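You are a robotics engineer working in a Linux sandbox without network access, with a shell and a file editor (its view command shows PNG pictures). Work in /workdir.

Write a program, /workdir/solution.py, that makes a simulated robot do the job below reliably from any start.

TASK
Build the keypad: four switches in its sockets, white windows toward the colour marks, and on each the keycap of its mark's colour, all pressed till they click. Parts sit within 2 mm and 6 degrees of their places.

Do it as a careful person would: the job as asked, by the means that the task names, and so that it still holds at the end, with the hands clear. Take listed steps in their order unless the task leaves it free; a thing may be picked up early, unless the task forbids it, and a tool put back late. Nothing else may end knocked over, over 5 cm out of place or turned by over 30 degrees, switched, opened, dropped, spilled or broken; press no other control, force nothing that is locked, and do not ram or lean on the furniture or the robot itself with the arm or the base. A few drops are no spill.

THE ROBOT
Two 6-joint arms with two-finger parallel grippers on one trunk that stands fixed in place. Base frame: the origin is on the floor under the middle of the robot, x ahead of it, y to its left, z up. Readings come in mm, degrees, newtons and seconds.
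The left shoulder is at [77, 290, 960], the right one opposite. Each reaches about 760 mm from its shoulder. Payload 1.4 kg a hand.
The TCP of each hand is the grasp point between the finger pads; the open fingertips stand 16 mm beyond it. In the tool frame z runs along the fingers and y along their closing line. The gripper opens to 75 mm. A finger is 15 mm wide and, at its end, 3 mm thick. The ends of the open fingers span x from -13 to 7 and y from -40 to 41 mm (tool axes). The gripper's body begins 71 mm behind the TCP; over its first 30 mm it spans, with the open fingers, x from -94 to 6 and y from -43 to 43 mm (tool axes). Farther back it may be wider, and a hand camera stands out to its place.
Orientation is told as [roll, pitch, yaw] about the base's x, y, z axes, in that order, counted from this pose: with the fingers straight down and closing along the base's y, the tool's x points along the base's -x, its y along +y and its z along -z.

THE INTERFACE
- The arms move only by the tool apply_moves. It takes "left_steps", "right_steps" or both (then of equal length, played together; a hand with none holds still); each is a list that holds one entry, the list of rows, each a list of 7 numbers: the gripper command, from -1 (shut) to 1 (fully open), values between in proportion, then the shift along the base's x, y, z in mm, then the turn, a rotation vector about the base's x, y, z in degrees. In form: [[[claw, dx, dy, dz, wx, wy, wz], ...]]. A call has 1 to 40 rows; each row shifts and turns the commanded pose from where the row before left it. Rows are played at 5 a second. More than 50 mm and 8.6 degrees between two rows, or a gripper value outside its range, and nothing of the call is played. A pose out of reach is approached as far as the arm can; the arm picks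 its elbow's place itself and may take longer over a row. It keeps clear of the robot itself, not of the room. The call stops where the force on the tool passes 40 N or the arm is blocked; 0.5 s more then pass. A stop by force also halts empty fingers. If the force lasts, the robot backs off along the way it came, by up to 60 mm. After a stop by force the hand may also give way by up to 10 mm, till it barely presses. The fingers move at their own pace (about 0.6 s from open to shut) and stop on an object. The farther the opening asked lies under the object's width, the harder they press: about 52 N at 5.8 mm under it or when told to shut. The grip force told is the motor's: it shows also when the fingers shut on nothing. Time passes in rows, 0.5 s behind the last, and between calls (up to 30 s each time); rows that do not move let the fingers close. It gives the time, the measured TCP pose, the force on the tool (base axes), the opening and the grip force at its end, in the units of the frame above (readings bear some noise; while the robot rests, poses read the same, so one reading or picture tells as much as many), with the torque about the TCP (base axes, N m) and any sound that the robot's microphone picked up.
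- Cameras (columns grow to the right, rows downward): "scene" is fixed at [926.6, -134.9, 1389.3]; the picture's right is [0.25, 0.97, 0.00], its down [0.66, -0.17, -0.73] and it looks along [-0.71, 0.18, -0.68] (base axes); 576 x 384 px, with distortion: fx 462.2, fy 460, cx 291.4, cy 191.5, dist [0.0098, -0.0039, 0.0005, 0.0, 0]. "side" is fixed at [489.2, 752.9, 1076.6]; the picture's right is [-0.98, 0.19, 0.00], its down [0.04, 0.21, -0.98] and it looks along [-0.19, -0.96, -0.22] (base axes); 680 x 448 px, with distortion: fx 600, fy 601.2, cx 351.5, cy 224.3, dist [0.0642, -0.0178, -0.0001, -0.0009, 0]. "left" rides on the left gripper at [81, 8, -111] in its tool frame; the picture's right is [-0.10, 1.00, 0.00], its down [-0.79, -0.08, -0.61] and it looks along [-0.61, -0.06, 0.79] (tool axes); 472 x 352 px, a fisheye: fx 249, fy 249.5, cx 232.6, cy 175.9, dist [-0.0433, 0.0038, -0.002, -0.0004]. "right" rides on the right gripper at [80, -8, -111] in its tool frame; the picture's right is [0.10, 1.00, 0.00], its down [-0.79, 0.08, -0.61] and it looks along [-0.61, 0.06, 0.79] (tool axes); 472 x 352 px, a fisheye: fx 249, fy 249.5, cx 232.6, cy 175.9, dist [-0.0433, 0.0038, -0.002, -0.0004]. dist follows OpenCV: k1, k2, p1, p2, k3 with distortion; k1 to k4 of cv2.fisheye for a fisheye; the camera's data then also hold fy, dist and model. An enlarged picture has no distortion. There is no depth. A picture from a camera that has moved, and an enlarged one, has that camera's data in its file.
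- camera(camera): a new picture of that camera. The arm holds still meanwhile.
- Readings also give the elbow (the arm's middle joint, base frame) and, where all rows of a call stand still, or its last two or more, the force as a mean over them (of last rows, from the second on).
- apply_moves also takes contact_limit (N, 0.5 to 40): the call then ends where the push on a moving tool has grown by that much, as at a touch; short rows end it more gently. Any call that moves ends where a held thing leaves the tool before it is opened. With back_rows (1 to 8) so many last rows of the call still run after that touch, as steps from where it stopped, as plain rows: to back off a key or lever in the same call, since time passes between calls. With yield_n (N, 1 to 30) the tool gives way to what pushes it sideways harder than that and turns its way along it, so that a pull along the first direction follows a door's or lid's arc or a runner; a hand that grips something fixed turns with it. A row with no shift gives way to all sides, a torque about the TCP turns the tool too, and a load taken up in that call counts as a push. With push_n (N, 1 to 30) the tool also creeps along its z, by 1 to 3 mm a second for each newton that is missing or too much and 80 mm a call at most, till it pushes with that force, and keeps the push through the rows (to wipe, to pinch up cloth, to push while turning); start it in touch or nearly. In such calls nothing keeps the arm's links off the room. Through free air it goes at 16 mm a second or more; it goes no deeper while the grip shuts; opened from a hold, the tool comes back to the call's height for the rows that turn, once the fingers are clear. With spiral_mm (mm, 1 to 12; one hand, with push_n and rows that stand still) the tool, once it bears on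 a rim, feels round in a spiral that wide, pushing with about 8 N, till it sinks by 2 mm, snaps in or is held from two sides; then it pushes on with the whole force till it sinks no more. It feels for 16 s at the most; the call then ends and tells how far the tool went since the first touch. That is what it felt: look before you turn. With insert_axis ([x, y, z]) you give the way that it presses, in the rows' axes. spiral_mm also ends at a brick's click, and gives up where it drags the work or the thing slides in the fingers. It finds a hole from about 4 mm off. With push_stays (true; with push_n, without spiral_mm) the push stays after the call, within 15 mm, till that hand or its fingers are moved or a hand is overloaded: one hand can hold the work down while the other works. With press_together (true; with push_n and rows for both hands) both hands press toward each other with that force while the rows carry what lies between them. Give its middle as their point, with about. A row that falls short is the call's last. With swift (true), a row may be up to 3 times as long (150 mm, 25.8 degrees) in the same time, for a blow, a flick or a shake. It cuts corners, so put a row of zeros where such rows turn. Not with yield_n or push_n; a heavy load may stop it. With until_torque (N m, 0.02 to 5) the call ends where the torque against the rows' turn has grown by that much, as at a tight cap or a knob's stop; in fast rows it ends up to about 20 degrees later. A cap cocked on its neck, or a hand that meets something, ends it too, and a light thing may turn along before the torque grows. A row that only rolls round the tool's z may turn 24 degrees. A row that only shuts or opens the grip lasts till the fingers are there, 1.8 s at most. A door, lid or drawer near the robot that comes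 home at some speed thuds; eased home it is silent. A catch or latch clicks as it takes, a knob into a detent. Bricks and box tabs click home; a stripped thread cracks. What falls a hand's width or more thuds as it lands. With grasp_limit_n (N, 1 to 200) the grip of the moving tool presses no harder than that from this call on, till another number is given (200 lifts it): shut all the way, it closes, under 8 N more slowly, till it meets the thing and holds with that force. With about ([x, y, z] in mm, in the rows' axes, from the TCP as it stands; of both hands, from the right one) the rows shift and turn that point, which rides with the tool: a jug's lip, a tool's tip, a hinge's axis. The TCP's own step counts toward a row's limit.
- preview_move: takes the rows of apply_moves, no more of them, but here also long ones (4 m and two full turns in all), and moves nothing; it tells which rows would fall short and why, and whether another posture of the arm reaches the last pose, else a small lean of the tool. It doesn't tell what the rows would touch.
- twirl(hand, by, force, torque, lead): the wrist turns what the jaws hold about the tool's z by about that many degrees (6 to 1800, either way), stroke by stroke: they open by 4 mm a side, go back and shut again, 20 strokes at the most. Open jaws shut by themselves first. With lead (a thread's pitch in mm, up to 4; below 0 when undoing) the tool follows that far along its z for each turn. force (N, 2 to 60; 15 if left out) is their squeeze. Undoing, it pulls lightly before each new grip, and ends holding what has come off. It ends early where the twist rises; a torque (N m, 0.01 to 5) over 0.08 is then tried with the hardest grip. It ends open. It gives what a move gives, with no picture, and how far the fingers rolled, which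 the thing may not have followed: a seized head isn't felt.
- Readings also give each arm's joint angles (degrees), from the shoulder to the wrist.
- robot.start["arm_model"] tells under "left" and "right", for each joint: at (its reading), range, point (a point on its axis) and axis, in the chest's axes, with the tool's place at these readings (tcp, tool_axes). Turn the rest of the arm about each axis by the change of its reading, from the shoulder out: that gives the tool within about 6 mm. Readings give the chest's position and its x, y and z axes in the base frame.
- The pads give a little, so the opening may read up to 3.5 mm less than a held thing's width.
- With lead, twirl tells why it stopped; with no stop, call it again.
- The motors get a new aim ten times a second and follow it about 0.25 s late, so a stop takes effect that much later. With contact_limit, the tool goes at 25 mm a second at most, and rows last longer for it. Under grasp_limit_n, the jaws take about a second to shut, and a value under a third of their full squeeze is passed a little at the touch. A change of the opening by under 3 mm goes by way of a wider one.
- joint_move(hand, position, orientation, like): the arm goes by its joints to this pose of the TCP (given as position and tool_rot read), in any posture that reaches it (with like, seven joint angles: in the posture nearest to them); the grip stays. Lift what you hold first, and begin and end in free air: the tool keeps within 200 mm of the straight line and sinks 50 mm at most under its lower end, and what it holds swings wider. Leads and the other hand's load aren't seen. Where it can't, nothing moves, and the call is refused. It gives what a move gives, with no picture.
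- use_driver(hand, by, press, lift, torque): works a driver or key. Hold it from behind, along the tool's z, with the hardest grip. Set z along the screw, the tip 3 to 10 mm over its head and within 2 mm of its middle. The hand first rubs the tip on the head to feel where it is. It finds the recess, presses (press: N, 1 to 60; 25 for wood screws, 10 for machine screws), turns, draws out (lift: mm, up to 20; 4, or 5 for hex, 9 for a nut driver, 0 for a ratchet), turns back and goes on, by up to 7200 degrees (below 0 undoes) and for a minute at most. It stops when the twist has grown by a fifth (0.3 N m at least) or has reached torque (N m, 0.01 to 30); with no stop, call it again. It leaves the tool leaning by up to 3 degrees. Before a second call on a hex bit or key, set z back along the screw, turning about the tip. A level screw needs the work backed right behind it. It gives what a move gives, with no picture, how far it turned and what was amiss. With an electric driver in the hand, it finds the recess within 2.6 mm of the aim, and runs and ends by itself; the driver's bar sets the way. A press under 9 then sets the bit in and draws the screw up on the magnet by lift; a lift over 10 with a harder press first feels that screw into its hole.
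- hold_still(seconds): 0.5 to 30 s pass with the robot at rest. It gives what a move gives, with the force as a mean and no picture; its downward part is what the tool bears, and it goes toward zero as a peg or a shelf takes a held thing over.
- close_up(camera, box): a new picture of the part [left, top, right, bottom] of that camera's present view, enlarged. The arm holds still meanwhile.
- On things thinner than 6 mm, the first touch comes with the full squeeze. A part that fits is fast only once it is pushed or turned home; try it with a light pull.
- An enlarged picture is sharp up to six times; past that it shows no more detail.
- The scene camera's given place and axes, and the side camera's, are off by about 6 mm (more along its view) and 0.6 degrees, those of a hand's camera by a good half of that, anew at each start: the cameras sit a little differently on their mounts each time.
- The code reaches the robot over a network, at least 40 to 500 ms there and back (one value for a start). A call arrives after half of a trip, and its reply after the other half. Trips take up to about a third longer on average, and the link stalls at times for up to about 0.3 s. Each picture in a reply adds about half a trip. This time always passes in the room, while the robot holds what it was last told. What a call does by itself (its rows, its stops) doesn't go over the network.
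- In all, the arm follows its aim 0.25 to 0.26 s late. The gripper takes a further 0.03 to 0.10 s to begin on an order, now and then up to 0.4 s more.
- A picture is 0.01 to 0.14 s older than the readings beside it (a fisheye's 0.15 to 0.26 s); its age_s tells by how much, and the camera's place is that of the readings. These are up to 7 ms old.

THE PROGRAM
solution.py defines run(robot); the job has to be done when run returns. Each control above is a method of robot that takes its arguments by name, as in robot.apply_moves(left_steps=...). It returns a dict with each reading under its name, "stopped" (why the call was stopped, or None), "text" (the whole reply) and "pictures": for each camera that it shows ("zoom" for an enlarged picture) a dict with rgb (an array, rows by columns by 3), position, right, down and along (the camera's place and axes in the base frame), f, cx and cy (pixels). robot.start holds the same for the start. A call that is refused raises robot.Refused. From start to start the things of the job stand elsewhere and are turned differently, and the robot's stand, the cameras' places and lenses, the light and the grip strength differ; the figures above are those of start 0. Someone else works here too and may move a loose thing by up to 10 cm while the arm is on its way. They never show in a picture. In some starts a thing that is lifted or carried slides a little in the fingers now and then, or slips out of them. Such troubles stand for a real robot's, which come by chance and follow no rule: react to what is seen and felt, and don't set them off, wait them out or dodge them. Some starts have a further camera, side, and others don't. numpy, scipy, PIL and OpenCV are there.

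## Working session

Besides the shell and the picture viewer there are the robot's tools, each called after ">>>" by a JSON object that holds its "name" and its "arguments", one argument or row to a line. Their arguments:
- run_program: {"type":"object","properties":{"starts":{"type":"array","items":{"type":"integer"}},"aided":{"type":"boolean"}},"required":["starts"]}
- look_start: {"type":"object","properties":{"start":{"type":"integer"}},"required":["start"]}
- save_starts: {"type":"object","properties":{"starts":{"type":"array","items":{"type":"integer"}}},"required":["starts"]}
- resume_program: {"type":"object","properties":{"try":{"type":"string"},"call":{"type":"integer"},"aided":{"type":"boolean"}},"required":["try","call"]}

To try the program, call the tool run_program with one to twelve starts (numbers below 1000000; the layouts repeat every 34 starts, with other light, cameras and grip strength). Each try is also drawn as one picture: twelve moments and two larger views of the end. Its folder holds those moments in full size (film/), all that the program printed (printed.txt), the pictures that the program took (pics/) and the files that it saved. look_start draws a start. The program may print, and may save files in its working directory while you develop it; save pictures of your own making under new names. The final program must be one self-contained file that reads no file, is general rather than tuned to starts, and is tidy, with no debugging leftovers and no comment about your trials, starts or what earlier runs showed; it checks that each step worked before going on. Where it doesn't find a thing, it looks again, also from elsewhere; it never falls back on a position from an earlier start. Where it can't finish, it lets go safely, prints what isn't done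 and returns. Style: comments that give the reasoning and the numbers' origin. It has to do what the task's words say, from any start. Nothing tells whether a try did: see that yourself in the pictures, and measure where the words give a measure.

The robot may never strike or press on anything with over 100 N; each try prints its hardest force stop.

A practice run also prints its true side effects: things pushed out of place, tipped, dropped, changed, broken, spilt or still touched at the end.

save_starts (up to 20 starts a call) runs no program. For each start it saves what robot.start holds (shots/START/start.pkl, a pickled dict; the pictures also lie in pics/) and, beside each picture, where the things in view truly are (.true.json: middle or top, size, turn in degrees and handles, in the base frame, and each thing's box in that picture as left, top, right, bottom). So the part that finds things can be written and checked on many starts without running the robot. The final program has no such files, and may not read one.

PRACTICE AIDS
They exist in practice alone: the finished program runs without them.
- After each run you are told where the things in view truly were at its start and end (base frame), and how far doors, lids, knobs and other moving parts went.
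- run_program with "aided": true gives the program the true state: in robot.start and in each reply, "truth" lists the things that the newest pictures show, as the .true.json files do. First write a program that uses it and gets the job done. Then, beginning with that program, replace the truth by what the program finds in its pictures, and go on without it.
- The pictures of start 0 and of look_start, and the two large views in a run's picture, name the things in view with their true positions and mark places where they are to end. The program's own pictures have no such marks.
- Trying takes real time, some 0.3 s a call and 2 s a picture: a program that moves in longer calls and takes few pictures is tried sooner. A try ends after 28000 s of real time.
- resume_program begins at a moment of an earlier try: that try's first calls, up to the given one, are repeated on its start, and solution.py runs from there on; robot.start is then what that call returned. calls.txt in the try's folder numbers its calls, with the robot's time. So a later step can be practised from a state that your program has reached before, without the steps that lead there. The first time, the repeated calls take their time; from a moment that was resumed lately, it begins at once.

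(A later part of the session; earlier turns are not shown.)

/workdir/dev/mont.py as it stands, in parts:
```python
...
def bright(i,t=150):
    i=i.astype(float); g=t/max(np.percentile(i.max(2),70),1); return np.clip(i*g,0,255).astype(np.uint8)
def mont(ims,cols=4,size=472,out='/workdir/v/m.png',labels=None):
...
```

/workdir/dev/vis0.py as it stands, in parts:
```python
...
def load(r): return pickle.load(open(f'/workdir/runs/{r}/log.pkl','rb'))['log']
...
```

```bash
cd /workdir; ls; ls dev; cat dev/core0.py
```

```text
dev
pics
runs
shots
solution.py
start0
tab.py
tab2.py
v
c1.py
c2.py
c3.py
c4.py
c5.py
c6.py
c7.py
capfit.pkl
casefit.pkl
core0.py
e1.py
e2.py
e3.py
e4.py
fing.pkl
kin.py
lay.pkl
mk.sh
mont.py
swfit.pkl
t.py
theta.pkl
vis0.py
xlib.py
xlib2.py
from vis0 import *
from scipy.spatial import ConvexHull
exec(open('/workdir/dev/kin.py').read())
def ring(hx,hy,z,r=0.,x=0.,y=0.):
    a=np.radians((np.arange(4)[:,None]*90+([0,30,60,90] if r else [45])).ravel()); k=len(a)//4
    s=np.repeat([[1,1],[-1,1],[-1,-1],[1,-1]],k,0)
    return np.c_[s*[hx-r,hy-r]+r*np.c_[np.cos(a),np.sin(a)]+[x,y],np.full(len(a),z)]
class Solid:
    def __init__(s,colour,*rings):
        s.colour=colour; s.points=np.vstack(rings); s.planes=np.unique(ConvexHull(s.points).equations.round(5),axis=0)
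def cast(items,rays):
    depth=np.full(len(rays),np.inf); which=np.full(len(rays),-1)
    for k,(so,M) in enumerate(items):
        Q=ap(M,so.points); 
        if Q[:,2].min()<5: continue
        uv=Q[:,:2]/Q[:,2:]; sel=np.flatnonzero(((rays[:,:2]>=uv.min(0))&(rays[:,:2]<=uv.max(0))).all(1))
        if not len(sel): continue
        n=so.planes[:,:3]@M[:3,:3].T; d=so.planes[:,3]-n@M[:3,3]; a=rays[sel]@n.T; t=-d/np.where(abs(a)<1e-9,1e-9,a)
        enter=np.where(a<0,t,0).max(1); leave=np.where(a>=0,t,np.inf).min(1)
        hit=(enter<leave)&(enter<depth[sel]); depth[sel[hit]]=enter[hit]; which[sel[hit]]=k
    return which,depth
def rays(p,uv): return np.c_[(uv-[p['cx'],p['cy']])/p['f'],np.ones(len(uv))]
def outline(p,model,M,others=(),gap=3.):
    items=[(s,M) for s in model]+list(others); K=[];I=[];W=[];P=[];N=[]
    for k,s in enumerate(model):
        uv=proj(p,ap(M,s.points)); h=cv2.convexHull(uv.astype(np.float32),returnPoints=False)[:,0]; g=np.roll(h,-1)
        d=uv[g]-uv[h]; l=np.linalg.norm(d,axis=1)+1e-9; c=np.r_[0,np.cumsum(l)]; t=np.arange(gap/2,c[-1],gap); j=np.searchsorted(c,t)-1; w=(t-c[j])/l[j]
        n=d[j][:,::-1]*[1,-1]/l[j,None]
        sharp=(np.roll(d,1,0)*d).sum(1)/(l*np.roll(l,1))<.6
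        keep=~((sharp[j]&(t-c[j]<2))|(np.roll(sharp,-1)[j]&(c[j+1]-t<2)))
        j,w,n=j[keep],w[keep],n[keep]
        K.append(np.full(len(j),k));I.append(np.c_[h[j],g[j]]);W.append(w);N.append(n);P.append(s.points[h[j]]*(1-w[:,None])+s.points[g[j]]*w[:,None])
    K,I,W,P,N=[np.concatenate(a) for a in(K,I,W,P,N)]
    Q=ap(M,P); uv=proj(p,Q); H,Wd=p['rgb'].shape[:2]; col=np.array([s.colour for s,_ in items]+['table'])
    w,d=cast(items,rays(p,np.vstack([uv+N*o for o in(-.3,-2.5,.7,3)]))); w=w.reshape(4,-1); d=d.reshape(4,-1)
    ok=(w[0]==K)&(col[w[1]]==col[K])&(col[w[2]]!=col[K])&(col[w[3]]==col[w[2]])&(uv>6).all(1)&(uv<[Wd-7,H-7]).all(1)
    return dict(K=K[ok],I=I[ok],W=W[ok],P=P[ok],N=N[ok],uv=uv[ok],a=col[K[ok]],b=col[w[2][ok]])
def case_model(g,order=('yellow','blue','red','green')):
    sy,sw,my,ml,mw,hl,hw,r=g
    m=[Solid('case',ring(hl-.4,hw-.4,0,r),ring(hl,hw,-.4,r),ring(hl,hw,-17,r))]
    for i,c in enumerate(order):
        x=(i-1.5)*19.05
        m+=[Solid('hole',ring(sw,sw,0,0,x,sy),ring(sw,sw,.01,0,x,sy)),Solid(c,ring(ml,mw,0,2,x,my),ring(ml,mw,.01,2,x,my))]
    return m
CASE0=np.array([-6.68,7.04,13.77,7.04,5.52,50,24,4.])
def switch_model(g):
    lo,fl,up0,up1,z1,top,zt,wx,wy0,wy1,wz,wz0,sx,sy,sz,cz,ft=g
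    return [Solid('dark',ring(lo-1,lo-1,-5,.5),ring(lo,lo,-4,.8),ring(lo,lo,0,.8)),
      Solid('dark',ring(fl,fl,0,.8),ring(fl,fl,ft,.8)),
      Solid('dark',ring(up0,up0,1,1),ring(up1,up1,z1,1),ring(top,top,zt,1)),
      Solid('dark',ring(1.2,1.2,-8.2,1.2),ring(1.95,1.95,-7.3,1.95),ring(1.95,1.95,-5,1.95)),
      Solid('white',ring(wx,(wy1-wy0)/2,wz,0,0,(wy1+wy0)/2),ring(wx,.1,wz0,0,0,wy1-.1)),
      Solid('orange',ring(sx,sy,sz-.3),ring(sx,sy,sz)),
      Solid('orange',ring(2.05,.6,sz),ring(2.05,.6,cz)),Solid('orange',ring(.6,2.05,sz),ring(.6,2.05,cz))]
SW0=np.array([6.95,7.8,7.05,6.9,4.6,6.1,6.6,4,3.6,7.1,6.8,2.6,3.5,2.6,6.9,10.3,1.])
def cap_model(g,c):
    b,m,zm,t,zt,r0,r1=g
    return [Solid(c,ring(b,b,0,r0),ring(m,m,zm,(r0+r1)/2),ring(t,t,zt,r1))]
CAP0=np.array([9,8.7,4,7,9,1.2,2.])
def finger_model(g,op):
    xo,zt,th,sl,xs,pad=g; out=[]
    for s in(1,-1):
        y=op/2; P=[]
        for z,x0,x1,t in((zt,-4.5,xo-1.2,th-.8),(zt-.4,-5.6,xo-.35,th-.25),(zt-1.2,-6.6,xo,th),(zt-18,-23,xo+xs*17,th+sl*17)):
            P+=[[x,s*yy,z] for x,yy in((x0,y+pad),(x1-.6,y+pad),(x1,y+1.2),(x1,y+t-.6),(x1-.6,y+t),(x0,y+t))]
        out.append(Solid('finger',np.array(P)))
        out.append(Solid('finger',np.array([[x,s*yy,z] for z,x0,t in((zt-18,-23,th+sl*17),(zt-55,-60,24)) for x in(x0,xo+xs*17) for yy in(y+pad,y+t)])))
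    return out
FI0=np.array([6,16,3.2,.16,0,0.])
COL=dict(table=(1,1,1),case=(.85,1.2,1.25),hole=(.12,.25,.17),dark=(.15,.2,.22),finger=(.25,.35,.4),white=(1.1,1.4,1.45),orange=(.85,.5,.2),yellow=(1,1.1,.15),blue=(.2,.6,1.3),red=(.9,.25,.28),green=(.2,.85,.4))
HUES=('yellow','blue','red','green')
def prep(p):
    if 'img' not in p:
        im=cv2.GaussianBlur(p['rgb'].astype(np.float32),(0,0),.7); s=im[::6,::6].reshape(-1,3)+1
        rg,bg=s[:,0]/s[:,1],s[:,2]/s[:,1]; m=(rg>1.12)&(rg<1.9)&(bg>.6)&(bg<1.15)&(s[:,1]>np.percentile(s[:,1],90)*.4)
        p['tab']=np.median(s[m] if m.sum()>50 else s,0); p['img']=im/p['tab']
    return p['img']
def direction(a,b):
    ca,cb=np.array(COL[a]),np.array(COL[b]); d=ca-cb
    if (a in HUES or a=='case') and b in('table','case'): d=ca-cb*(ca@cb)/(cb@cb)
    return d/(d@(ca-cb)),np.sqrt(d@(ca-cb))
def measure(p,o,r):
    t=np.arange(-r-3,r+3.01,.5); tang=o['N'][:,::-1]*[1,-1]; img=prep(p)
    pr=sum(sample(img,o['uv'][:,None]+o['N'][:,None]*t[None,:,None]+tang[:,None]*k) for k in(-1,0,1))/3
    tb={k:direction(*k) for k in set(zip(o['a'],o['b']))}; D=np.array([tb[k][0] for k in zip(o['a'],o['b'])]); c=np.array([tb[k][1] for k in zip(o['a'],o['b'])])
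    g=-gaussian_filter1d(np.einsum('ijk,ik->ij',pr,D),1.6,axis=1,order=1)[:,5:-5]*2; t=t[5:-5]
    k=(g*np.exp(-.5*(t/r)**2))[:,1:-1].argmax(1)+1; i=np.arange(len(k))
    for _ in range(2): k=np.clip(k+(g[i,k+1]>g[i,k])*1-(g[i,k-1]>g[i,k]),1,len(t)-2)
    a,b,cc=g[i,k-1],g[i,k],g[i,k+1]
    off=t[k]+.5*np.clip(.5*(a-cc)/np.minimum(a-2*b+cc,-1e-6),-1,1)
    return off,np.clip(b/.12,0,1)**2*(b>=np.maximum(a,cc))*np.clip(c/.5,0,1)
def near_only(o,M):
    bad=o['a']=='hole'; eye=inv(M)[:3,3]; c=np.c_[(np.round(o['P'][:,0]/19.05+1.5)-1.5)*19.05,np.full(len(bad),-6.68)]
    d=o['P'][:,:2]-c; n=np.where(abs(d)>abs(d[:,::-1]),np.sign(d),0); v=eye-o['P']
    bad&=(n*v[:,:2]).sum(1)/v[:,2]<-.03
    return {k:a[~bad] for k,a in o.items()}
def jac(p,M,o):
    Q=ap(M,o['P']); n=o['N']; g=np.c_[n,-(n*Q[:,:2]).sum(1)/Q[:,2]]*p['f']/Q[:,2:]@M[:3,:3]
    return np.c_[g,np.radians(np.cross(o['P'],g))]
def diff(A,B): D=inv(A)@B; return np.r_[D[:3,3],rv(D[:3,:3])]
def refine(p,model,M,others=(),sig=(10,10,10,3,3,5),radii=(8,6,4,3,2,2),M0=None):
    M0=M if M0 is None else M0; Wp=np.diag(1/np.array(sig,float)**2)
    for r in radii:
        o=outline(p,model,M,others)
        if model[0].colour=='case': o=near_only(o,M)
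        if len(o['K'])<10: return M,0,None,o
        off,w=measure(p,o,r); J=jac(p,M,o); e=diff(M0,M); d=np.zeros(6)
        for _ in range(5):
            res=off-J@d; ww=w/(1+(res/(r/4))**2)/(r/2)**2; A=(J.T*ww)@J+Wp; d=np.linalg.solve(A,J.T@(ww*off)-Wp@e)
        M=step(M,d)
    o['off']=off;o['w']=w;o['res']=off-J@d
    return M,float(np.mean((abs(o['res'])<1)*(w>.15))),np.linalg.inv(A),o
def labels(p,items,box,k):
    u,v=np.meshgrid(np.arange(box[0],box[2],k)+(k-1)/2,np.arange(box[1],box[3],k)+(k-1)/2)
    w,_=cast(items,rays(p,np.c_[u.ravel(),v.ravel()])); return np.array([s.colour for s,_ in items]+['table'])[w].reshape(u.shape)
def feat(c): l=np.log(np.asarray(c,np.float32)+.08); return np.stack([l.mean(-1)/.35,(l[...,0]-l[...,1])/.17,(l[...,2]-l[...,1])/.2],-1)
def slide(p,model,M,others=(),reach=80,k=3):
    img=prep(p); H,W=img.shape[:2]; F=feat(cv2.resize(img[:H//k*k,:W//k*k],None,fx=1/k,fy=1/k,interpolation=cv2.INTER_AREA))
    cost=lambda c:np.log1p(((F-feat(COL[c]))**2).sum(-1)/3)
    base=np.minimum(cost('table'),1.2); free=labels(p,list(others),(0,0,W//k*k,H//k*k),k)=='table' if others else 1
    uv=proj(p,ap(M,np.vstack([s.points for s in model]))); lo=(np.maximum(uv.min(0),-100)//k).astype(int); hi=(np.minimum(uv.max(0),[W+100,H+100])//k+1).astype(int)
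    lab=labels(p,[(s,M) for s in model],(*lo*k,*hi*k),k); r=reach//k; sc=0; pad=r+40
    for c in set(lab.ravel())-{'table'}:
        g=cv2.copyMakeBorder(((base-cost(c))*free).astype(np.float32),pad,pad,pad,pad,cv2.BORDER_CONSTANT)
        sc=sc+cv2.matchTemplate(g[lo[1]+pad-r:hi[1]+pad+r,lo[0]+pad-r:hi[0]+pad+r],(lab==c).astype(np.float32),cv2.TM_CCORR)
    j,i=np.unravel_index(sc.argmax(),sc.shape); M=M.copy(); M[:2,3]+=np.array([i-r,j-r])*k*M[2,3]/p['f']
    return M,sc.max()/(lab!='table').sum()
def draw(p,o,k=1.):
    im=np.clip(prep(p)*[170,125,110],0,255).astype(np.uint8); im=cv2.resize(im,None,fx=k,fy=k,interpolation=cv2.INTER_CUBIC)
    for u,r,w in zip(o['uv'],o['res'],o['w']): cv2.circle(im,tuple(np.round((u+.5)*k-.5).astype(int)),int(k>1.5),(0,255,255) if abs(r)<1 and w>.15 else (255,0,255),-1)
    return im
def hand(e): return T(rpy(e['read'][e['cam']+'_tool_rot']),e['read'][e['cam']+'_position'])
def finger_model(g,op):
    th,sl,pad,pz,px,r,xs,fl=g; out=[]; y=op/2
    for s in(1,-1):
        S=np.array([1,s,1])
        def sec(z,x0,x1,t,r): return [[x0,y+1.2,z],[x0,y+t,z],[x1,y+1.2,z],[x1,y+t-r,z],[x1-.3*r,y+t-.3*r,z],[x1-r,y+t,z]]
        out.append(Solid('finger',np.array(sec(16,-5,4.6,th-.9,.3)+sec(15.6,-6.2,5.6,th-.25,r*.8)+sec(14.4,-7.8,6,th,r)+sec(-16,-36,6+30*xs,th+30*sl,r))*S))
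        out.append(Solid('finger',np.array([[x,y+yy,z] for yy in(pad,1.3) for x,z in((px,pz),(-6,pz),(-6-fl*(pz+16),-16),(px+30*xs,-16))])*S))
        out.append(Solid('mask',np.array([[x,y+yy,z] for z,x0,t in((-12,-34,th+28*sl+1),(-60,-94,34)) for x in(x0,7) for yy in(-1,t)])*S))
    return out
FI0=np.array([3.2,.16,0,15.6,5.6,1,0,.92])
COL['mask']=COL['finger']
_outline=outline
def outline(*a,**k):
    o=_outline(*a,**k); ok=(o['a']!='mask')&(o['b']!='mask'); return {k:v[ok] for k,v in o.items()}
def bundle(obs,build,g0,gs,Ms,sig,radii=(6,4,3,2,2,2)):
    """obs: list of (pic, pose index, arg, others); Ms poses"""
    g=g0.copy(); M0=[M.copy() for M in Ms]; Ms=list(Ms); ng=len(g); n=ng+6*len(Ms)
    for r in radii:
        rows=[];O=[]
        for p,k,arg,oth in obs:
            m=build(g,arg); o=outline(p,m,Ms[k],oth)
            if m[0].colour=='case': o=near_only(o,Ms[k])
            off,w=measure(p,o,r); J=np.zeros((len(off),n)); J6=jac(p,Ms[k],o); J[:,ng+6*k:ng+6*k+6]=J6
            for j in range(ng):
                g2=g.copy();g2[j]+=.01;m2=build(g2,arg); V=np.vstack([s.points for s in m2]); b=np.r_[0,np.cumsum([len(s.points) for s in m2])][o['K']]
                P=V[b+o['I'][:,0]]*(1-o['W'][:,None])+V[b+o['I'][:,1]]*o['W'][:,None]; J[:,j]=((P-o['P'])*J6[:,:3]).sum(1)/.01
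            rows.append((J,off,w)); o['off']=off;o['w']=w;o['J']=J;O.append(o)
        J,off,w=[np.concatenate(a) for a in zip(*rows)]
        Wp=np.diag(1/np.r_[gs,np.tile(sig,len(Ms))]**2); e=np.r_[g-g0,np.concatenate([diff(a,b) for a,b in zip(M0,Ms)])]; d=np.zeros(n)
        for _ in range(6):
            res=off-J@d; ww=w/(1+(res/(r/4))**2)/(r/2)**2; d=np.linalg.solve((J.T*ww)@J+Wp,J.T@(ww*off)-Wp@e)
        g=g+d[:ng]; Ms=[step(M,d[ng+6*k:ng+6*k+6]) for k,M in enumerate(Ms)]
    for o in O: o['res']=o['off']-o['J']@d
    print('median res %.3f inl %.2f'%(np.median(abs(off-J@d)),np.mean(abs(off-J@d)<1)))
    return g,Ms,O
def chain(k,q):
    M=np.eye(4);A=[];P=[]
    for a,p,d in zip(k.ax,k.pt,q-k.at):
        A.append(M[:3,:3]@a);P.append(ap(M,p));R=exp(a*d);M=M@T(R,p-R@p)
    return np.array(A),np.array(P),M@k.M
def sens(k,H):
    """6 x n: twist at the fingertip (base axes) per parameter"""
    A,P,_=chain(k,k.ik(H)); tip=ap(H,[0,0,16]); masses=[(1,(P[1]+P[2])/2,1.2),(2,(P[2]+P[3])/2,.9),(3,P[4],.4),(5,ap(H,[-35,0,-100]),.9)]
    g=np.array([sum(A[j]@np.cross(c-P[j],[0,0,-9.81*m])/1000 for l,c,m in masses if l>=j) for j in range(6)])
    tw=lambda A,P:np.c_[np.radians(np.cross(A,tip-P)),A]
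    Jq=tw(A,P); R=H[:3,:3].T; Z=np.zeros((3,3))
    return np.vstack([Jq,(Jq*g[:,None])[1:5],tw(np.eye(3)[:2],P[0]),np.c_[np.eye(3),Z],np.c_[Z,R],np.c_[R,Z]]).T
def bend(H,d):
    tip=ap(H,[0,0,16]); R=exp(d[3:]); return T(R,tip+d[:3]-R@tip)@H
```

```bash
cd /workdir/dev; cat kin.py xlib.py xlib2.py mk.sh mont.py
```

```text
def Rz(a): return exp([0,0,a])
def Ry(a): return exp([0,a,0])
def T(R=np.eye(3),p=(0,0,0)):
    M=np.eye(4);M[:3,:3]=R;M[:3,3]=p;return M
def ap(M,P): return np.asarray(P,float)@M[:3,:3].T+M[:3,3]
class Kin:
    def __init__(s,st,h):
        m=st['arm_model'][h]; J=[0,1,3,4,5,6]; c=np.array(st['chest position'])
        s.at=np.array(m['at'])[J]; s.rng=np.array(m['range'])[J]; s.pt=np.array(m['point'])[J]+c; s.ax=np.array(m['axis'])[J]
        s.ax/=np.linalg.norm(s.ax,axis=1)[:,None]
        s.M=T(Rot.from_matrix(np.array(m['tool_axes']).T).as_matrix(),m['tcp']+c); s.side=1 if h=='left' else -1
    def fk(s,q):
        M=np.eye(4)
        for a,p,d in zip(s.ax,s.pt,np.array(q)-s.at):
            R=exp(a*d); M=M@T(R,p-R@p)
        return M@s.M
    def ik(s,M):
        w=ap(M,[-44.2,0,-166.2])-[60,300*s.side,960]; az=np.arctan2(w[1],w[0]); R=Rz(-np.degrees(az))@M[:3,:3]
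        lean=np.arctan2(R[0,2],-R[2,2]); side=np.arcsin(R[1,2])
        r=np.hypot(w[0],w[1])-20-74*np.sin(lean); z=w[2]+74*np.cos(lean); d=np.hypot(r,z); a,b=263.9,252.2
        if d>=a+b: return None
        bend=np.pi-np.arccos((a*a+b*b-d*d)/(2*a*b)); up=np.arctan2(r,z)-np.arccos((a*a+d*d-b*b)/(2*a*d))
        rest=(Ry(-np.degrees(lean))@exp([np.degrees(side),0,0])).T@R@R0
        q2,q4=np.degrees(up),np.degrees(bend)+13.74
        return np.array([-s.side*np.degrees(az),q2,q4,180-np.degrees(lean)-q2-q4,90+s.side*np.degrees(side),s.side*np.degrees(np.arctan2(rest[1,0],rest[0,0]))])
    def margin(s,M):
        q=s.ik(M)
        if q is None: return -99
        return min((q-s.rng[:,0]).min(),(s.rng[:,1]-q).min(),q[2]-28)
def tool(tip,yaw,pitch=0):
    R=Rz(yaw)@Ry(-pitch)@R0; return T(R,np.array(tip)-R@[0,0,16])
import numpy as np, cv2, pickle, time
from scipy.spatial.transform import Rotation as Rot
np.set_printoptions(precision=2,suppress=True,linewidth=150)
R0=np.diag([-1.,1,-1])
def rpy(a): return Rot.from_euler('xyz',a,degrees=True).as_matrix()@R0
def rv(R): return np.degrees(Rot.from_matrix(R).as_rotvec())
def exp(w): return Rot.from_rotvec(np.radians(w)).as_matrix()
class X:
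    def __init__(s,robot):
        s.robot=robot; s.r=robot.start; s.log=[]; s.cmd={}; s.g={'left':1,'right':1}
        s.fish={h:robot.start['pictures'][h] for h in robot.start.get('pictures',{})}
        for h in ('left','right'): s.cmd[h]=s.pose(h)
    def pose(s,h): return np.array(s.r[h+'_position']),rpy(s.r[h+'_tool_rot'])
    def rows(s,h,rows,**k):
        s.r=s.robot.apply_moves(**{h+'_steps':[[[float(v) for v in r] for r in rows]]},**k)
        p,R=s.cmd[h]
        for r in rows: p=p+np.array(r[1:4]); R=exp(r[4:7])@R
        s.cmd[h]=(p,R); s.g[h]=rows[-1][0]
        if s.r['stopped']: print('STOP',s.r['stopped'])
        return s.r
    def go(s,h,p,R=None,g=None,v=25,settle=1,meas=False,**k):
        p0,Rc=s.pose(h) if meas else s.cmd[h]
        if R is None: R=Rc
        if g is None: g=s.g[h]
        d=np.array(p)-p0; w=rv(R@Rc.T)
        n=int(max(1,np.ceil(np.linalg.norm(d)/v),np.ceil(np.linalg.norm(w)/7)))
        return s.rows(h,[[g,*(d/n),*(w/n)]]*n+[[g,0,0,0,0,0,0]]*settle,**k)
    def show(s,h,t=''):
        p,R=s.pose(h); pc,Rc=s.cmd[h]
        print(t,'t',s.r['clock'],'p',p,'p-cmd',p-pc,'rot-cmd',rv(R@Rc.T),'F',s.r[h+'_ft_force'],'op',s.r[h+'_opening'],s.r[h+'_gripper_force'])
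    def zoom(s,cam,box,tag=''):
        r=s.robot.close_up(camera=cam,box=[int(round(b)) for b in box]); s.keep(r['pictures']['zoom'],cam,tag,r,box); return r['pictures']['zoom']
    def pic(s,cam,tag=''):
        r=s.robot.camera(camera=cam); s.keep(r['pictures'][cam],cam,tag,r); return r['pictures'][cam]
    def keep(s,p,cam,tag,r,box=None):
        s.log.append(dict(pic=p,cam=cam,tag=tag,box=box,truth=r.get('truth'),read={k:v for k,v in s.r.items() if k not in('pictures','truth','arm_model')}))
    def save(s): pickle.dump(dict(log=s.log,arm_model=s.robot.start.get('arm_model')),open('log.pkl','wb'))
    def px(s,cam,P):
        c=s.fish[cam]; pos=c['position']; A=np.array([c['right'],c['down'],c['along']])
        if cam in('left','right'):
            st=s.robot.start; p0,R0_=np.array(st[cam+'_position']),rpy(st[cam+'_tool_rot']); p,R=s.pose(cam)
            P=p0+R0_@R.T@(np.array(P)-p)
        q=A@(np.array(P)-pos)
        if c.get('model')=='fisheye':
            return cv2.fisheye.distortPoints(np.array([[q[:2]/q[2]]]),np.array([[c['f'],0,c['cx']],[0,c['fy'],c['cy']],[0,0,1]]),c['dist'])[0,0]
        return np.array([c['f']*q[0]/q[2]+c['cx'],c['fy']*q[1]/q[2]+c['cy']])
    def at(s,cam,P,half,tag=''):
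        u,v=s.px(cam,P); H,W=s.fish[cam]['rgb'].shape[:2]
        u=np.clip(u,half,W-half); v=np.clip(v,half,H-half)
        return s.zoom(cam,[u-half,v-half,u+half,v+half],tag)
def things(r,name): return [t for t in r['truth'] if name in t['name']]
def G(mm): return min(1,mm/37.5-1)
HANDPTS=np.array([[6,0,16],[-6,0,16],[-94,43,-71],[-94,-43,-71],[100,25,-100],[100,-25,-100.]])
class Y(X):
    def __init__(s,robot):
        X.__init__(s,robot); s.K={h:Kin(robot.start,h) for h in('left','right')}
    def M(s,h): p,R=s.pose(h); return T(R,p)
    def tip(s,h): return ap(s.M(h),[0,0,16])
    def play(s,h,Ms,g=None,**k):
        g=s.g[h] if g is None else g; p,R=s.cmd[h]; rows=[]
        for M in Ms:
            d=M[:3,3]-p; w=rv(M[:3,:3]@R.T); n=int(max(1,np.ceil(np.linalg.norm(d)/35),np.ceil(np.linalg.norm(w)/8.4)))
            rows+=[[g,*(d/n),*(w/n)]]*n; p,R=M[:3,3],M[:3,:3]
        rows.append([g,0,0,0,0,0,0])
        for i in range(0,len(rows),40): s.rows(h,rows[i:i+40],**k)
        if np.linalg.norm(s.pose(h)[0]-s.cmd[h][0])>6: s.show(h,'OFF'); print(s.r['text'][-300:]); s.cmd[h]=s.pose(h)
    def travel(s,h,M,g=None):
        k=s.K[h]; q0=k.ik(s.M(h)); q1=k.ik(M); n=int(max(2,np.ceil(abs(q1-q0).max()/6))); P=[]
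        for t in np.linspace(0,1,n+1):
            q=q0+(q1-q0)*t
            while ap(k.fk(q),HANDPTS)[:,2].min()<800: q=q+[0,-.4,0,.4*(q[3]<85),0,0]
            P.append(k.fk(q))
        s.play(h,P+[M],g)
    def park(s,h): s.travel(h,tool([300,290*s.K[h].side,970],0))
    def cover(s,cam,P,tag,least=40,pad=4):
        uv=np.array([s.px(cam,p) for p in P]); lo,hi=uv.min(0),uv.max(0); c=(lo+hi)/2; half=max(least,(hi-lo).max()/2+pad)
        H,W=s.fish[cam]['rgb'].shape[:2]; half=min(half,H/2); u=np.clip(c[0],half,W-half); v=np.clip(c[1],half,H-half)
        return s.zoom(cam,[u-half,v-half,u+half,v+half],tag)
#!/bin/bash
cd /workdir/dev; cat xlib.py kin.py xlib2.py "$@" > /workdir/solution.py
import sys,pickle,cv2,numpy as np
def bright(i,t=150):
    i=i.astype(float); g=t/max(np.percentile(i.max(2),70),1); return np.clip(i*g,0,255).astype(np.uint8)
def mont(ims,cols=4,size=472,out='/workdir/v/m.png',labels=None):
    T=[]
    for k,i in enumerate(ims):
        s=size/max(i.shape[:2]); i=cv2.resize(i,None,fx=s,fy=s,interpolation=cv2.INTER_AREA if s<1 else cv2.INTER_CUBIC)
        o=np.zeros((size,size,3),np.uint8); o[:i.shape[0],:i.shape[1]]=i[:size,:size]
        if labels: cv2.putText(o,str(labels[k]),(4,16),0,.5,(255,255,0),1)
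        T.append(o)
    while len(T)%cols: T.append(T[0]*0)
    cv2.imwrite(out,np.vstack([np.hstack(T[i:i+cols]) for i in range(0,len(T),cols)])[:,:,::-1])
if __name__=='__main__':
    L=pickle.load(open(sys.argv[1]+'/log.pkl','rb'))['log']
    idx=eval(sys.argv[2]) if len(sys.argv)>2 else range(len(L))
    mont([bright(L[i]['pic']['rgb']) for i in idx],int(sys.argv[3]) if len(sys.argv)>3 else 4,int(sys.argv[4]) if len(sys.argv)>4 else 472,labels=[f"{i} {L[i]['cam']} {L[i]['tag']} f{L[i]['pic']['f']:.0f}" for i in idx])
```

```bash
cd /workdir/dev; cat vis0.py; cat e3.py; cat e2.py; cat c6.py; cat c7.py | head -60; ls ../runs ../runs/008_start2/pics; python3 -c "
import pickle
L=pickle.load(open('lay.pkl','rb'))
for t in L[0]: print(t)
"
```

```text
import numpy as np, cv2, pickle
from scipy.spatial.transform import Rotation as Rot
from scipy.optimize import least_squares
from scipy.ndimage import map_coordinates, gaussian_filter1d
np.set_printoptions(precision=2,suppress=True,linewidth=160)
R0=np.diag([-1.,1,-1])
def rpy(a): return Rot.from_euler('xyz',a,degrees=True).as_matrix()@R0
def rv(R): return np.degrees(Rot.from_matrix(R).as_rotvec())
def exp(w): return Rot.from_rotvec(np.radians(w)).as_matrix()
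def T(R=np.eye(3),p=(0,0,0)):
    M=np.eye(4);M[:3,:3]=R;M[:3,3]=p;return M
inv=np.linalg.inv
def camT(p):
    R=np.array([p['right'],p['down'],p['along']]).T; return T(Rot.from_matrix(R).as_matrix(),p['position'])
def ap(M,P): return P@M[:3,:3].T+M[:3,3]
def proj(p,Q): return Q[...,:2]/Q[...,2:]*p['f']+[p['cx'],p['cy']]
def step(M,d): return M@T(exp(d[3:6]),d[:3])
def load(r): return pickle.load(open(f'/workdir/runs/{r}/log.pkl','rb'))['log']
def sample(img,uv): 
    s=uv.shape[:-1]; u=uv.reshape(-1,s[-1],2).astype(np.float32)
    return cv2.remap(img,u[...,0],u[...,1],cv2.INTER_LINEAR,borderMode=cv2.BORDER_REPLICATE).reshape(*s,-1)
def edges(img,uv,n,r):
    t=np.arange(-r,r+.01,.5); pr=sample(img,uv[:,None]+n[:,None]*t[None,:,None])
    g=np.linalg.norm(gaussian_filter1d(pr,2,axis=1,order=1),axis=2)
    k=g[:,1:-1].argmax(1)+1; i=np.arange(len(k)); a,b,c=g[i,k-1],g[i,k],g[i,k+1]
    return t[k]+.5*np.clip(.5*(a-c)/np.minimum(a-2*b+c,-1e-6),-1,1),b
def run(robot):
    x=Y(robot); rng=np.random.default_rng(1); tr=robot.start['truth']
    c=[t for t in tr if 'keypad' in t['name']][0]; C=T(Rz(c['yaw']+180),np.array(c['centre'])+[0,0,9])
    corners=ap(C,[[a,b,0] for a in(-45,45) for b in(-22,24)])
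    parts=[t for t in tr if 'key switch' in t['name'] or 'keycap' in t['name']]
    x.park('right')
    for h in('left','right'):
        k=x.K[h]; n=0
        for tries in range(20000):
            pitch=rng.uniform(-10,40); yaw=rng.uniform(-180,180); far=n%3==2
            tip=C[:3,3]+[*rng.uniform(-1,1,2)*(130 if far else 40),rng.uniform(25,90 if far else 55)]
            M=tool(tip,yaw,pitch)
            if k.margin(M)<3 or ap(M,HANDPTS)[:,2].min()<790: continue
            Q=ap(np.linalg.inv(M),corners)-[81,0,-111]
            a=np.degrees(np.arctan2(-Q[:,0],Q[:,2])); b=np.degrees(np.arctan2(abs(Q[:,1]),np.hypot(Q[:,0],Q[:,2])))
            if a.max()>(30 if far else 42) or a.min()<-2 or b.max()>40: continue
            x.travel(h,M,1); x.cover(h,corners,'case'); n+=1
            if n==9: break
        for t in parts:
            if (t['centre'][1]>30)!=(h=='left'): continue
            opts=[(abs(p)+rng.uniform(0,8),yw,p) for p in range(0,46,5) for yw in t['yaw']+np.arange(4)*90 if k.margin(tool([*t['centre'][:2],780],yw,p))>3]
            if not opts: continue
            _,yw,p=min(opts); x.travel(h,tool([*t['centre'][:2],778],yw,p),G(30)); x.at(h,t['centre'],40,t['name'])
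        x.travel(h,tool([420,60*k.side+30,860],-20*k.side,0),1)
        x.pic(h,'over'); x.zoom(h,[116,0,356,170],'over')
        for g in(75,30,4):
            x.rows(h,[[G(g),0,0,0,0,0,0]]*4); x.cover(h,ap(x.M(h),[[6,-g/2-8,16],[6,g/2+8,16],[6,0,0]]),'fingers')
        x.park(h)
    x.pic('scene','scene')
    x.save()
def G(mm): return mm/37.5-1
def run(robot):
    x=X(robot); h='left'
    x.go('right',[300,-330,980])
    def tip(): p,R=x.pose(h); return p+R@[0,0,16]
    def fine(p,R=None):
        x.go(h,p,R); 
        for i in range(2): x.go(h,x.cmd[h][0]+.8*(np.array(p)-x.pose(h)[0]))
    def showoff(tag,yaws,tilts=()):
        x.go(h,[400,300,950],rpy([0,0,0]))
        for yaw in yaws:
            x.go(h,[400,420,1000],rpy([0,0,yaw])); x.show(h,tag); x.at('side',tip(),38,tag)
        for a in tilts:
            x.go(h,[400,420,1000],rpy(a)); x.show(h,tag); x.at('side',tip(),38,tag)
        x.go(h,[400,300,950],rpy([0,0,0]))
    x.go(h,[400,300,950],g=-1); x.at(h,tip(),40,'shut')
    showoff('shut',[-15,-105])
    x.go(h,[363,73,830],rpy([0,0,3]),g=G(30))
    fine([363,73,800]); x.at(h,tip(),55,'above')
    fine([363,73,773]); x.show(h,'at'); x.at(h,tip(),40,'at'); x.at('side',tip(),55,'at')
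    x.rows(h,[[-1,0,0,0,0,0,0]]*6,grasp_limit_n=25); x.show(h,'grip'); print(x.r['text']); x.at(h,tip(),40,'grip')
    x.go(h,[363,73,830]); x.show(h,'lift'); x.at(h,tip(),40,'lift')
    showoff('sw',[-15,-60,-105,75],[[0,-60,75],[60,0,-15]])
    x.go(h,[363,73,830],rpy([0,0,3])); fine([363,73,780]); fine([363,73,773.3])
    x.rows(h,[[G(30),0,0,0,0,0,0]]*4); x.at(h,tip(),40,'put'); x.go(h,[363,73,830])
    x.save()
from core0 import *
from mont import mont
lay=pickle.load(open('lay.pkl','rb')); F=pickle.load(open('fing.pkl','rb')); th=pickle.load(open('theta.pkl','rb'))
D={'sw':([],[],[]),'cap':([],[],[])}
for s in(0,2,5,9):
    L=load(f'007_start{s}'); st=pickle.load(open(f'../shots/{s}/start.pkl','rb'))
    for i,e in enumerate(L):
        if 'key' not in e['tag'] or (s,i)==(0,27): continue
        h=e['cam'];p=e['pic'];H=camT(p)@F['Xn'][s,h]; Ht=bend(H,sens(Kin(st,h),H)@th[s,h]); X=F['X'][s,h]
        t=min(lay[s],key=lambda t:np.linalg.norm(np.array(t['centre'][:2])-ap(H,[0,0,16])[:2]))
        if t['tilt']: continue
        kind='sw' if 'switch' in t['name'] else 'cap'; c=t['name'].split()[0]
        W=T(Rz(t['yaw']+180),[*t['centre'][:2],750+8.2*(kind=='sw')]); m=switch_model(SW0) if kind=='sw' else cap_model(CAP0,c)
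        oth=[(f,X) for f in finger_model(F['g'],e['read'][h+'_opening'])]; M0=X@inv(Ht)@W
        M,sc=slide(p,m,M0,oth,60); M,q,_,o=refine(p,m,M,oth,sig=(3,3,.7,.4,.4,2),M0=M0)
        D[kind][0].append((p,len(D[kind][1]),c,oth)); D[kind][1].append(M); D[kind][2].append(M0)
ims=[]
for kind,build,g0 in(('sw',lambda g,a:switch_model(g),SW0),('cap',cap_model,CAP0)):
    obs,Ms,M0=D[kind]
    Ms=[step(a,np.r_[diff(a,b)[:3]-inv(b)[:3,3]/inv(b)[2,3]*diff(a,b)[2],0,0,diff(a,b)[5]]) for a,b in zip(M0,Ms)]
    g,Ms,O=bundle(obs,build,g0,np.full(len(g0),.3),Ms,np.array([3,3,.7,.4,.4,2]),radii=(4,3,2,2,2,2)); print(g.round(2))
    R=[]
    for (p,k,c,oth),M in zip(obs,Ms):
        M2,q,cov,o=refine(p,build(g,c),M,oth,sig=(9,9,9,.4,.4,5),radii=(3,2,2)); M3=refine(p,build(g,c),M,oth,sig=(9,9,9,9,9,5),radii=(3,2,2,2))[0]
        R.append(np.r_[diff(M0[k],M2),q,diff(M0[k],M3)[2:5]])
    print(np.array(R)); ims+=[draw(obs[i][0],O[i],2)[150:750,170:770] for i in(0,4,6,7)]
    pickle.dump((obs,Ms),open(kind+'fit.pkl','wb'))
mont(ims,4,480)
from core0 import *
from collections import defaultdict
F=pickle.load(open('fing.pkl','rb')); fit=pickle.load(open('casefit.pkl','rb'))
S=defaultdict(list)
def add(p,items,pre=''):
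    im=cv2.resize(prep(p)[:471,:471],None,fx=1/3,fy=1/3,interpolation=cv2.INTER_AREA); lab=labels(p,items,(0,0,471,471),3)
    for c in set(lab.ravel()):
        m=cv2.erode((lab==c).astype(np.uint8),np.ones((3,3),np.uint8))>0
        if m.sum()>5: v=im[m]; S[pre+c].append(v[np.random.randint(len(v),size=100)])
for kind in('sw','cap'):
    obs,Ms=pickle.load(open(kind+'fit.pkl','rb'))
    for (p,k,c,oth),M in zip(obs,Ms): add(p,[(s,M) for s in(switch_model(SW0) if kind=='sw' else cap_model(CAP0,c))]+oth)
for s in(0,2,5,9):
    L=load(f'007_start{s}')
    for i,e in enumerate(L):
        if e['tag']=='case' and (s,i) not in((2,2),(2,27)): add(e['pic'],[(m,fit[s,i]) for m in case_model(CASE0)]+[(f,F['X'][s,e['cam']]) for f in finger_model(F['g'],75)],'c_')
for c,v in sorted(S.items()):
    v=np.concatenate(v); l=np.log(v+.08); f=np.c_[l.mean(1),l[:,0]-l[:,1],l[:,2]-l[:,1]]; q=np.percentile(f,[10,50,90],axis=0)
    print('%-9s'%c,'rgb',np.median(v,0),'L',q[:,0],'a',q[:,1],'b',q[:,2])
../runs:
002_start1
004_start0
005_start0
006_start0
007_start0
007_start2
007_start5
007_start9
008_start11
008_start17
008_start2
008_start33
008_start4
008_start5
008_start8
008_start9

../runs/008_start2/pics:
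000_left.json
000_left.png
000_right.json
000_right.png
000_scene.json
000_scene.png
000_side.json
000_side.png
003_scene.json
003_scene.png
004_zoom.json
004_zoom.png
005_zoom.json
005_zoom.png
006_zoom.json
006_zoom.png
007_zoom.json
007_zoom.png
009_zoom.json
009_zoom.png
{'name': 'keypad case', 'centre': [431.0, -49.0, 759.0], 'size': [100.0, 48.0, 18.0], 'yaw': -171.0, 'tilt': 0, 'foot_top_z': [750.0, 768.0], 'box': [104, 128, 155, 188]}
{'name': 'key switch', 'centre': [364.0, 72.0, 759.0], 'size': [16.0, 16.0, 18.0], 'yaw': -176.0, 'tilt': 0, 'foot_top_z': [750.0, 768.0], 'box': [186, 107, 199, 120]}
{'name': 'key switch', 'centre': [386.0, 152.0, 759.0], 'size': [16.0, 16.0, 18.0], 'yaw': -45.0, 'tilt': 0, 'foot_top_z': [750.0, 768.0], 'box': [242, 115, 256, 129]}
{'name': 'key switch', 'centre': [312.0, 76.0, 759.0], 'size': [16.0, 16.0, 18.0], 'yaw': 81.0, 'tilt': 0, 'foot_top_z': [750.0, 768.0], 'box': [182, 73, 195, 86]}
{'name': 'key switch', 'centre': [380.0, 22.0, 759.0], 'size': [16.0, 16.0, 18.0], 'yaw': -78.0, 'tilt': 0, 'foot_top_z': [750.0, 768.0], 'box': [154, 120, 168, 133]}
{'name': 'green keycap', 'centre': [542.0, 68.0, 755.0], 'size': [18.0, 18.0, 9.0], 'yaw': 109.0, 'tilt': 0, 'foot_top_z': [750.0, 759.0], 'box': [202, 195, 215, 207]}
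{'name': 'red keycap', 'centre': [589.0, 19.0, 755.0], 'size': [18.0, 18.0, 9.0], 'yaw': -73.0, 'tilt': 0, 'foot_top_z': [750.0, 759.0], 'box': [183, 213, 194, 223]}
{'name': 'blue keycap', 'centre': [555.0, -88.0, 755.0], 'size': [18.0, 18.0, 9.0], 'yaw': 15.0, 'tilt': 0, 'foot_top_z': [750.0, 759.0]}
{'name': 'yellow keycap', 'centre': [492.0, -146.0, 755.0], 'size': [18.0, 18.0, 9.0], 'yaw': 140.0, 'tilt': 0, 'foot_top_z': [750.0, 759.0], 'box': [95, 183, 105, 194]}
{'name': 'red circuit board', 'centre': [484.0, 244.0, 753.0], 'size': [64.0, 42.0, 6.0], 'yaw': -45.0, 'tilt': 0, 'foot_top_z': [750.0, 756.0], 'box': [284, 148, 325, 184]}
{'name': 'switch holder', 'centre': [501.0, -1.0, 754.0], 'size': [140.0, 28.0, 8.0], 'yaw': -45.0, 'tilt': 0, 'foot_top_z': [750.0, 758.0], 'box': [177, 157, 194, 185]}
{'name': 'antistatic brush', 'centre': [546.0, 159.0, 758.0], 'size': [138.0, 14.0, 17.0], 'yaw': -37.0, 'tilt': 0, 'foot_top_z': [750.0, 767.0], 'box': [234, 172, 282, 224]}
{'name': 'parts tray', 'centre': [648.0, 76.0, 758.0], 'size': [110.0, 80.0, 16.0], 'yaw': -45.0, 'tilt': 0, 'foot_top_z': [750.0, 766.0], 'box': [190, 213, 250, 255]}
{'name': 'test key', 'centre': [538.0, 434.0, 768.0], 'handles': [[538.0, 434.0, 769.0]], 'moves': 'slides', 'axis': [0.0, 0.0, -1.0], 'now': -0.0, 'shut_open': [0.0, 2.0], 'box': [385, 183, 392, 190]}
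{'name': 'heat key', 'centre': [687.0, 144.0, 770.0], 'handles': [[687.0, 144.0, 771.0]], 'moves': 'slides', 'axis': [0.0, 0.0, -1.0], 'now': -0.0, 'shut_open': [0.0, 2.0]}
{'name': 'tweezer leg', 'centre': [240.0, 507.0, 755.0], 'moves': 'turns', 'axis': [0.0, 0.0, 1.0], 'pivot': [236.0, 462.0, 755.0], 'now': -0.0, 'shut_open': [0.0, 4.0], 'box': [427, 35, 465, 59]}
```

View /workdir/start0/pics/000_scene.png

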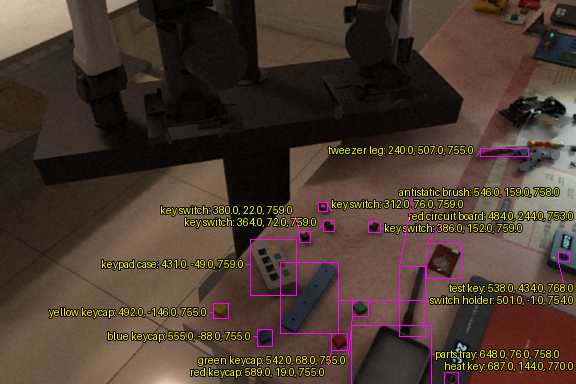

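```bash
cd /workdir/dev; cat e4.py; python3 -c "
from mont import *
ims=[]
for s in (2,8,17):
    for n in ('003_scene','004_zoom','005_zoom','006_zoom','007_zoom','009_zoom'):
        ims.append(bright(cv2.imread(f'../runs/008_start{s}/pics/{n}.png')[:,:,::-1]))
mont(ims[:6],3,576)
"; cat ../runs/008_start2/pics/004_zoom.json; cat ../runs/008_start2/pics/009_zoom.json; cat ../runs/008_start2/pics/000_left.json
```

```text
def run(robot):
    x=Y(robot)
    x.park('right'); x.park('left')
    x.pic('scene','scene')
    for cx in(330,570):
        for cy in(-70,190):
            x.cover('scene',[[cx+a,cy+b,755] for a in(-135,135) for b in(-145,145)],'tile',pad=0) if 0 else None
            uv=np.array([x.px('scene',[cx+a,cy+b,755]) for a in(-135,135) for b in(-145,145)]); lo=np.clip(uv.min(0),0,[560,370]); hi=np.clip(uv.max(0),10,[576,384])
            x.zoom('scene',[*lo,*hi],'tile')
    x.travel('left',tool([450,130,900],-25,-5),1); x.zoom('left',[116,0,356,170],'over'); x.park('left')
    x.travel('right',tool([450,-70,900],25,-5),1); x.zoom('right',[116,0,356,170],'over')
    x.save()
{"position": [939.2, 19.6, 1438.4], "right": [0.143, 0.9897, 0.0], "down": [0.7277, -0.1052, -0.6777], "along": [-0.6708, 0.0969, -0.7353], "f": 1468.2, "cx": 573.9, "cy": 122.9, "age_s": 0.073}{"position": [364.7, 208.9, 1065.3], "right": [0.4085, 0.9128, -0.0061], "down": [0.7516, -0.3325, 0.5697], "along": [0.518, -0.2373, -0.8219], "f": 343.6, "cx": 227.2, "cy": 413.9, "age_s": 0.2}{"position": [234.3, 246.3, 1080.5], "right": [0.0998, 0.995, 0.0007], "down": [0.7852, -0.0791, 0.6141], "along": [0.6111, -0.0608, -0.7892], "f": 249.0, "cx": 232.6, "cy": 175.9, "fy": 249.5, "dist": [-0.0433, 0.0038, -0.002, -0.0004], "model": "fisheye", "age_s": 0.214}[ WARN:0@0.150] global loadsave.cpp:275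 findDecoder imread_('../runs/008_start8/pics/003_scene.png'): can't open/read file: check file path/integrity
Traceback (most recent call last):
  File "<string>", line 6, in <module>
    ims.append(bright(cv2.imread(f'../runs/008_start{s}/pics/{n}.png')[:,:,::-1]))
                      ~~~~~~~~~~~~~~~~~~~~~~~~~~~~~~~~~~~~~~~~~~~~~~~~^^^^^^^^^^
TypeError: 'NoneType' object is not subscriptable
```

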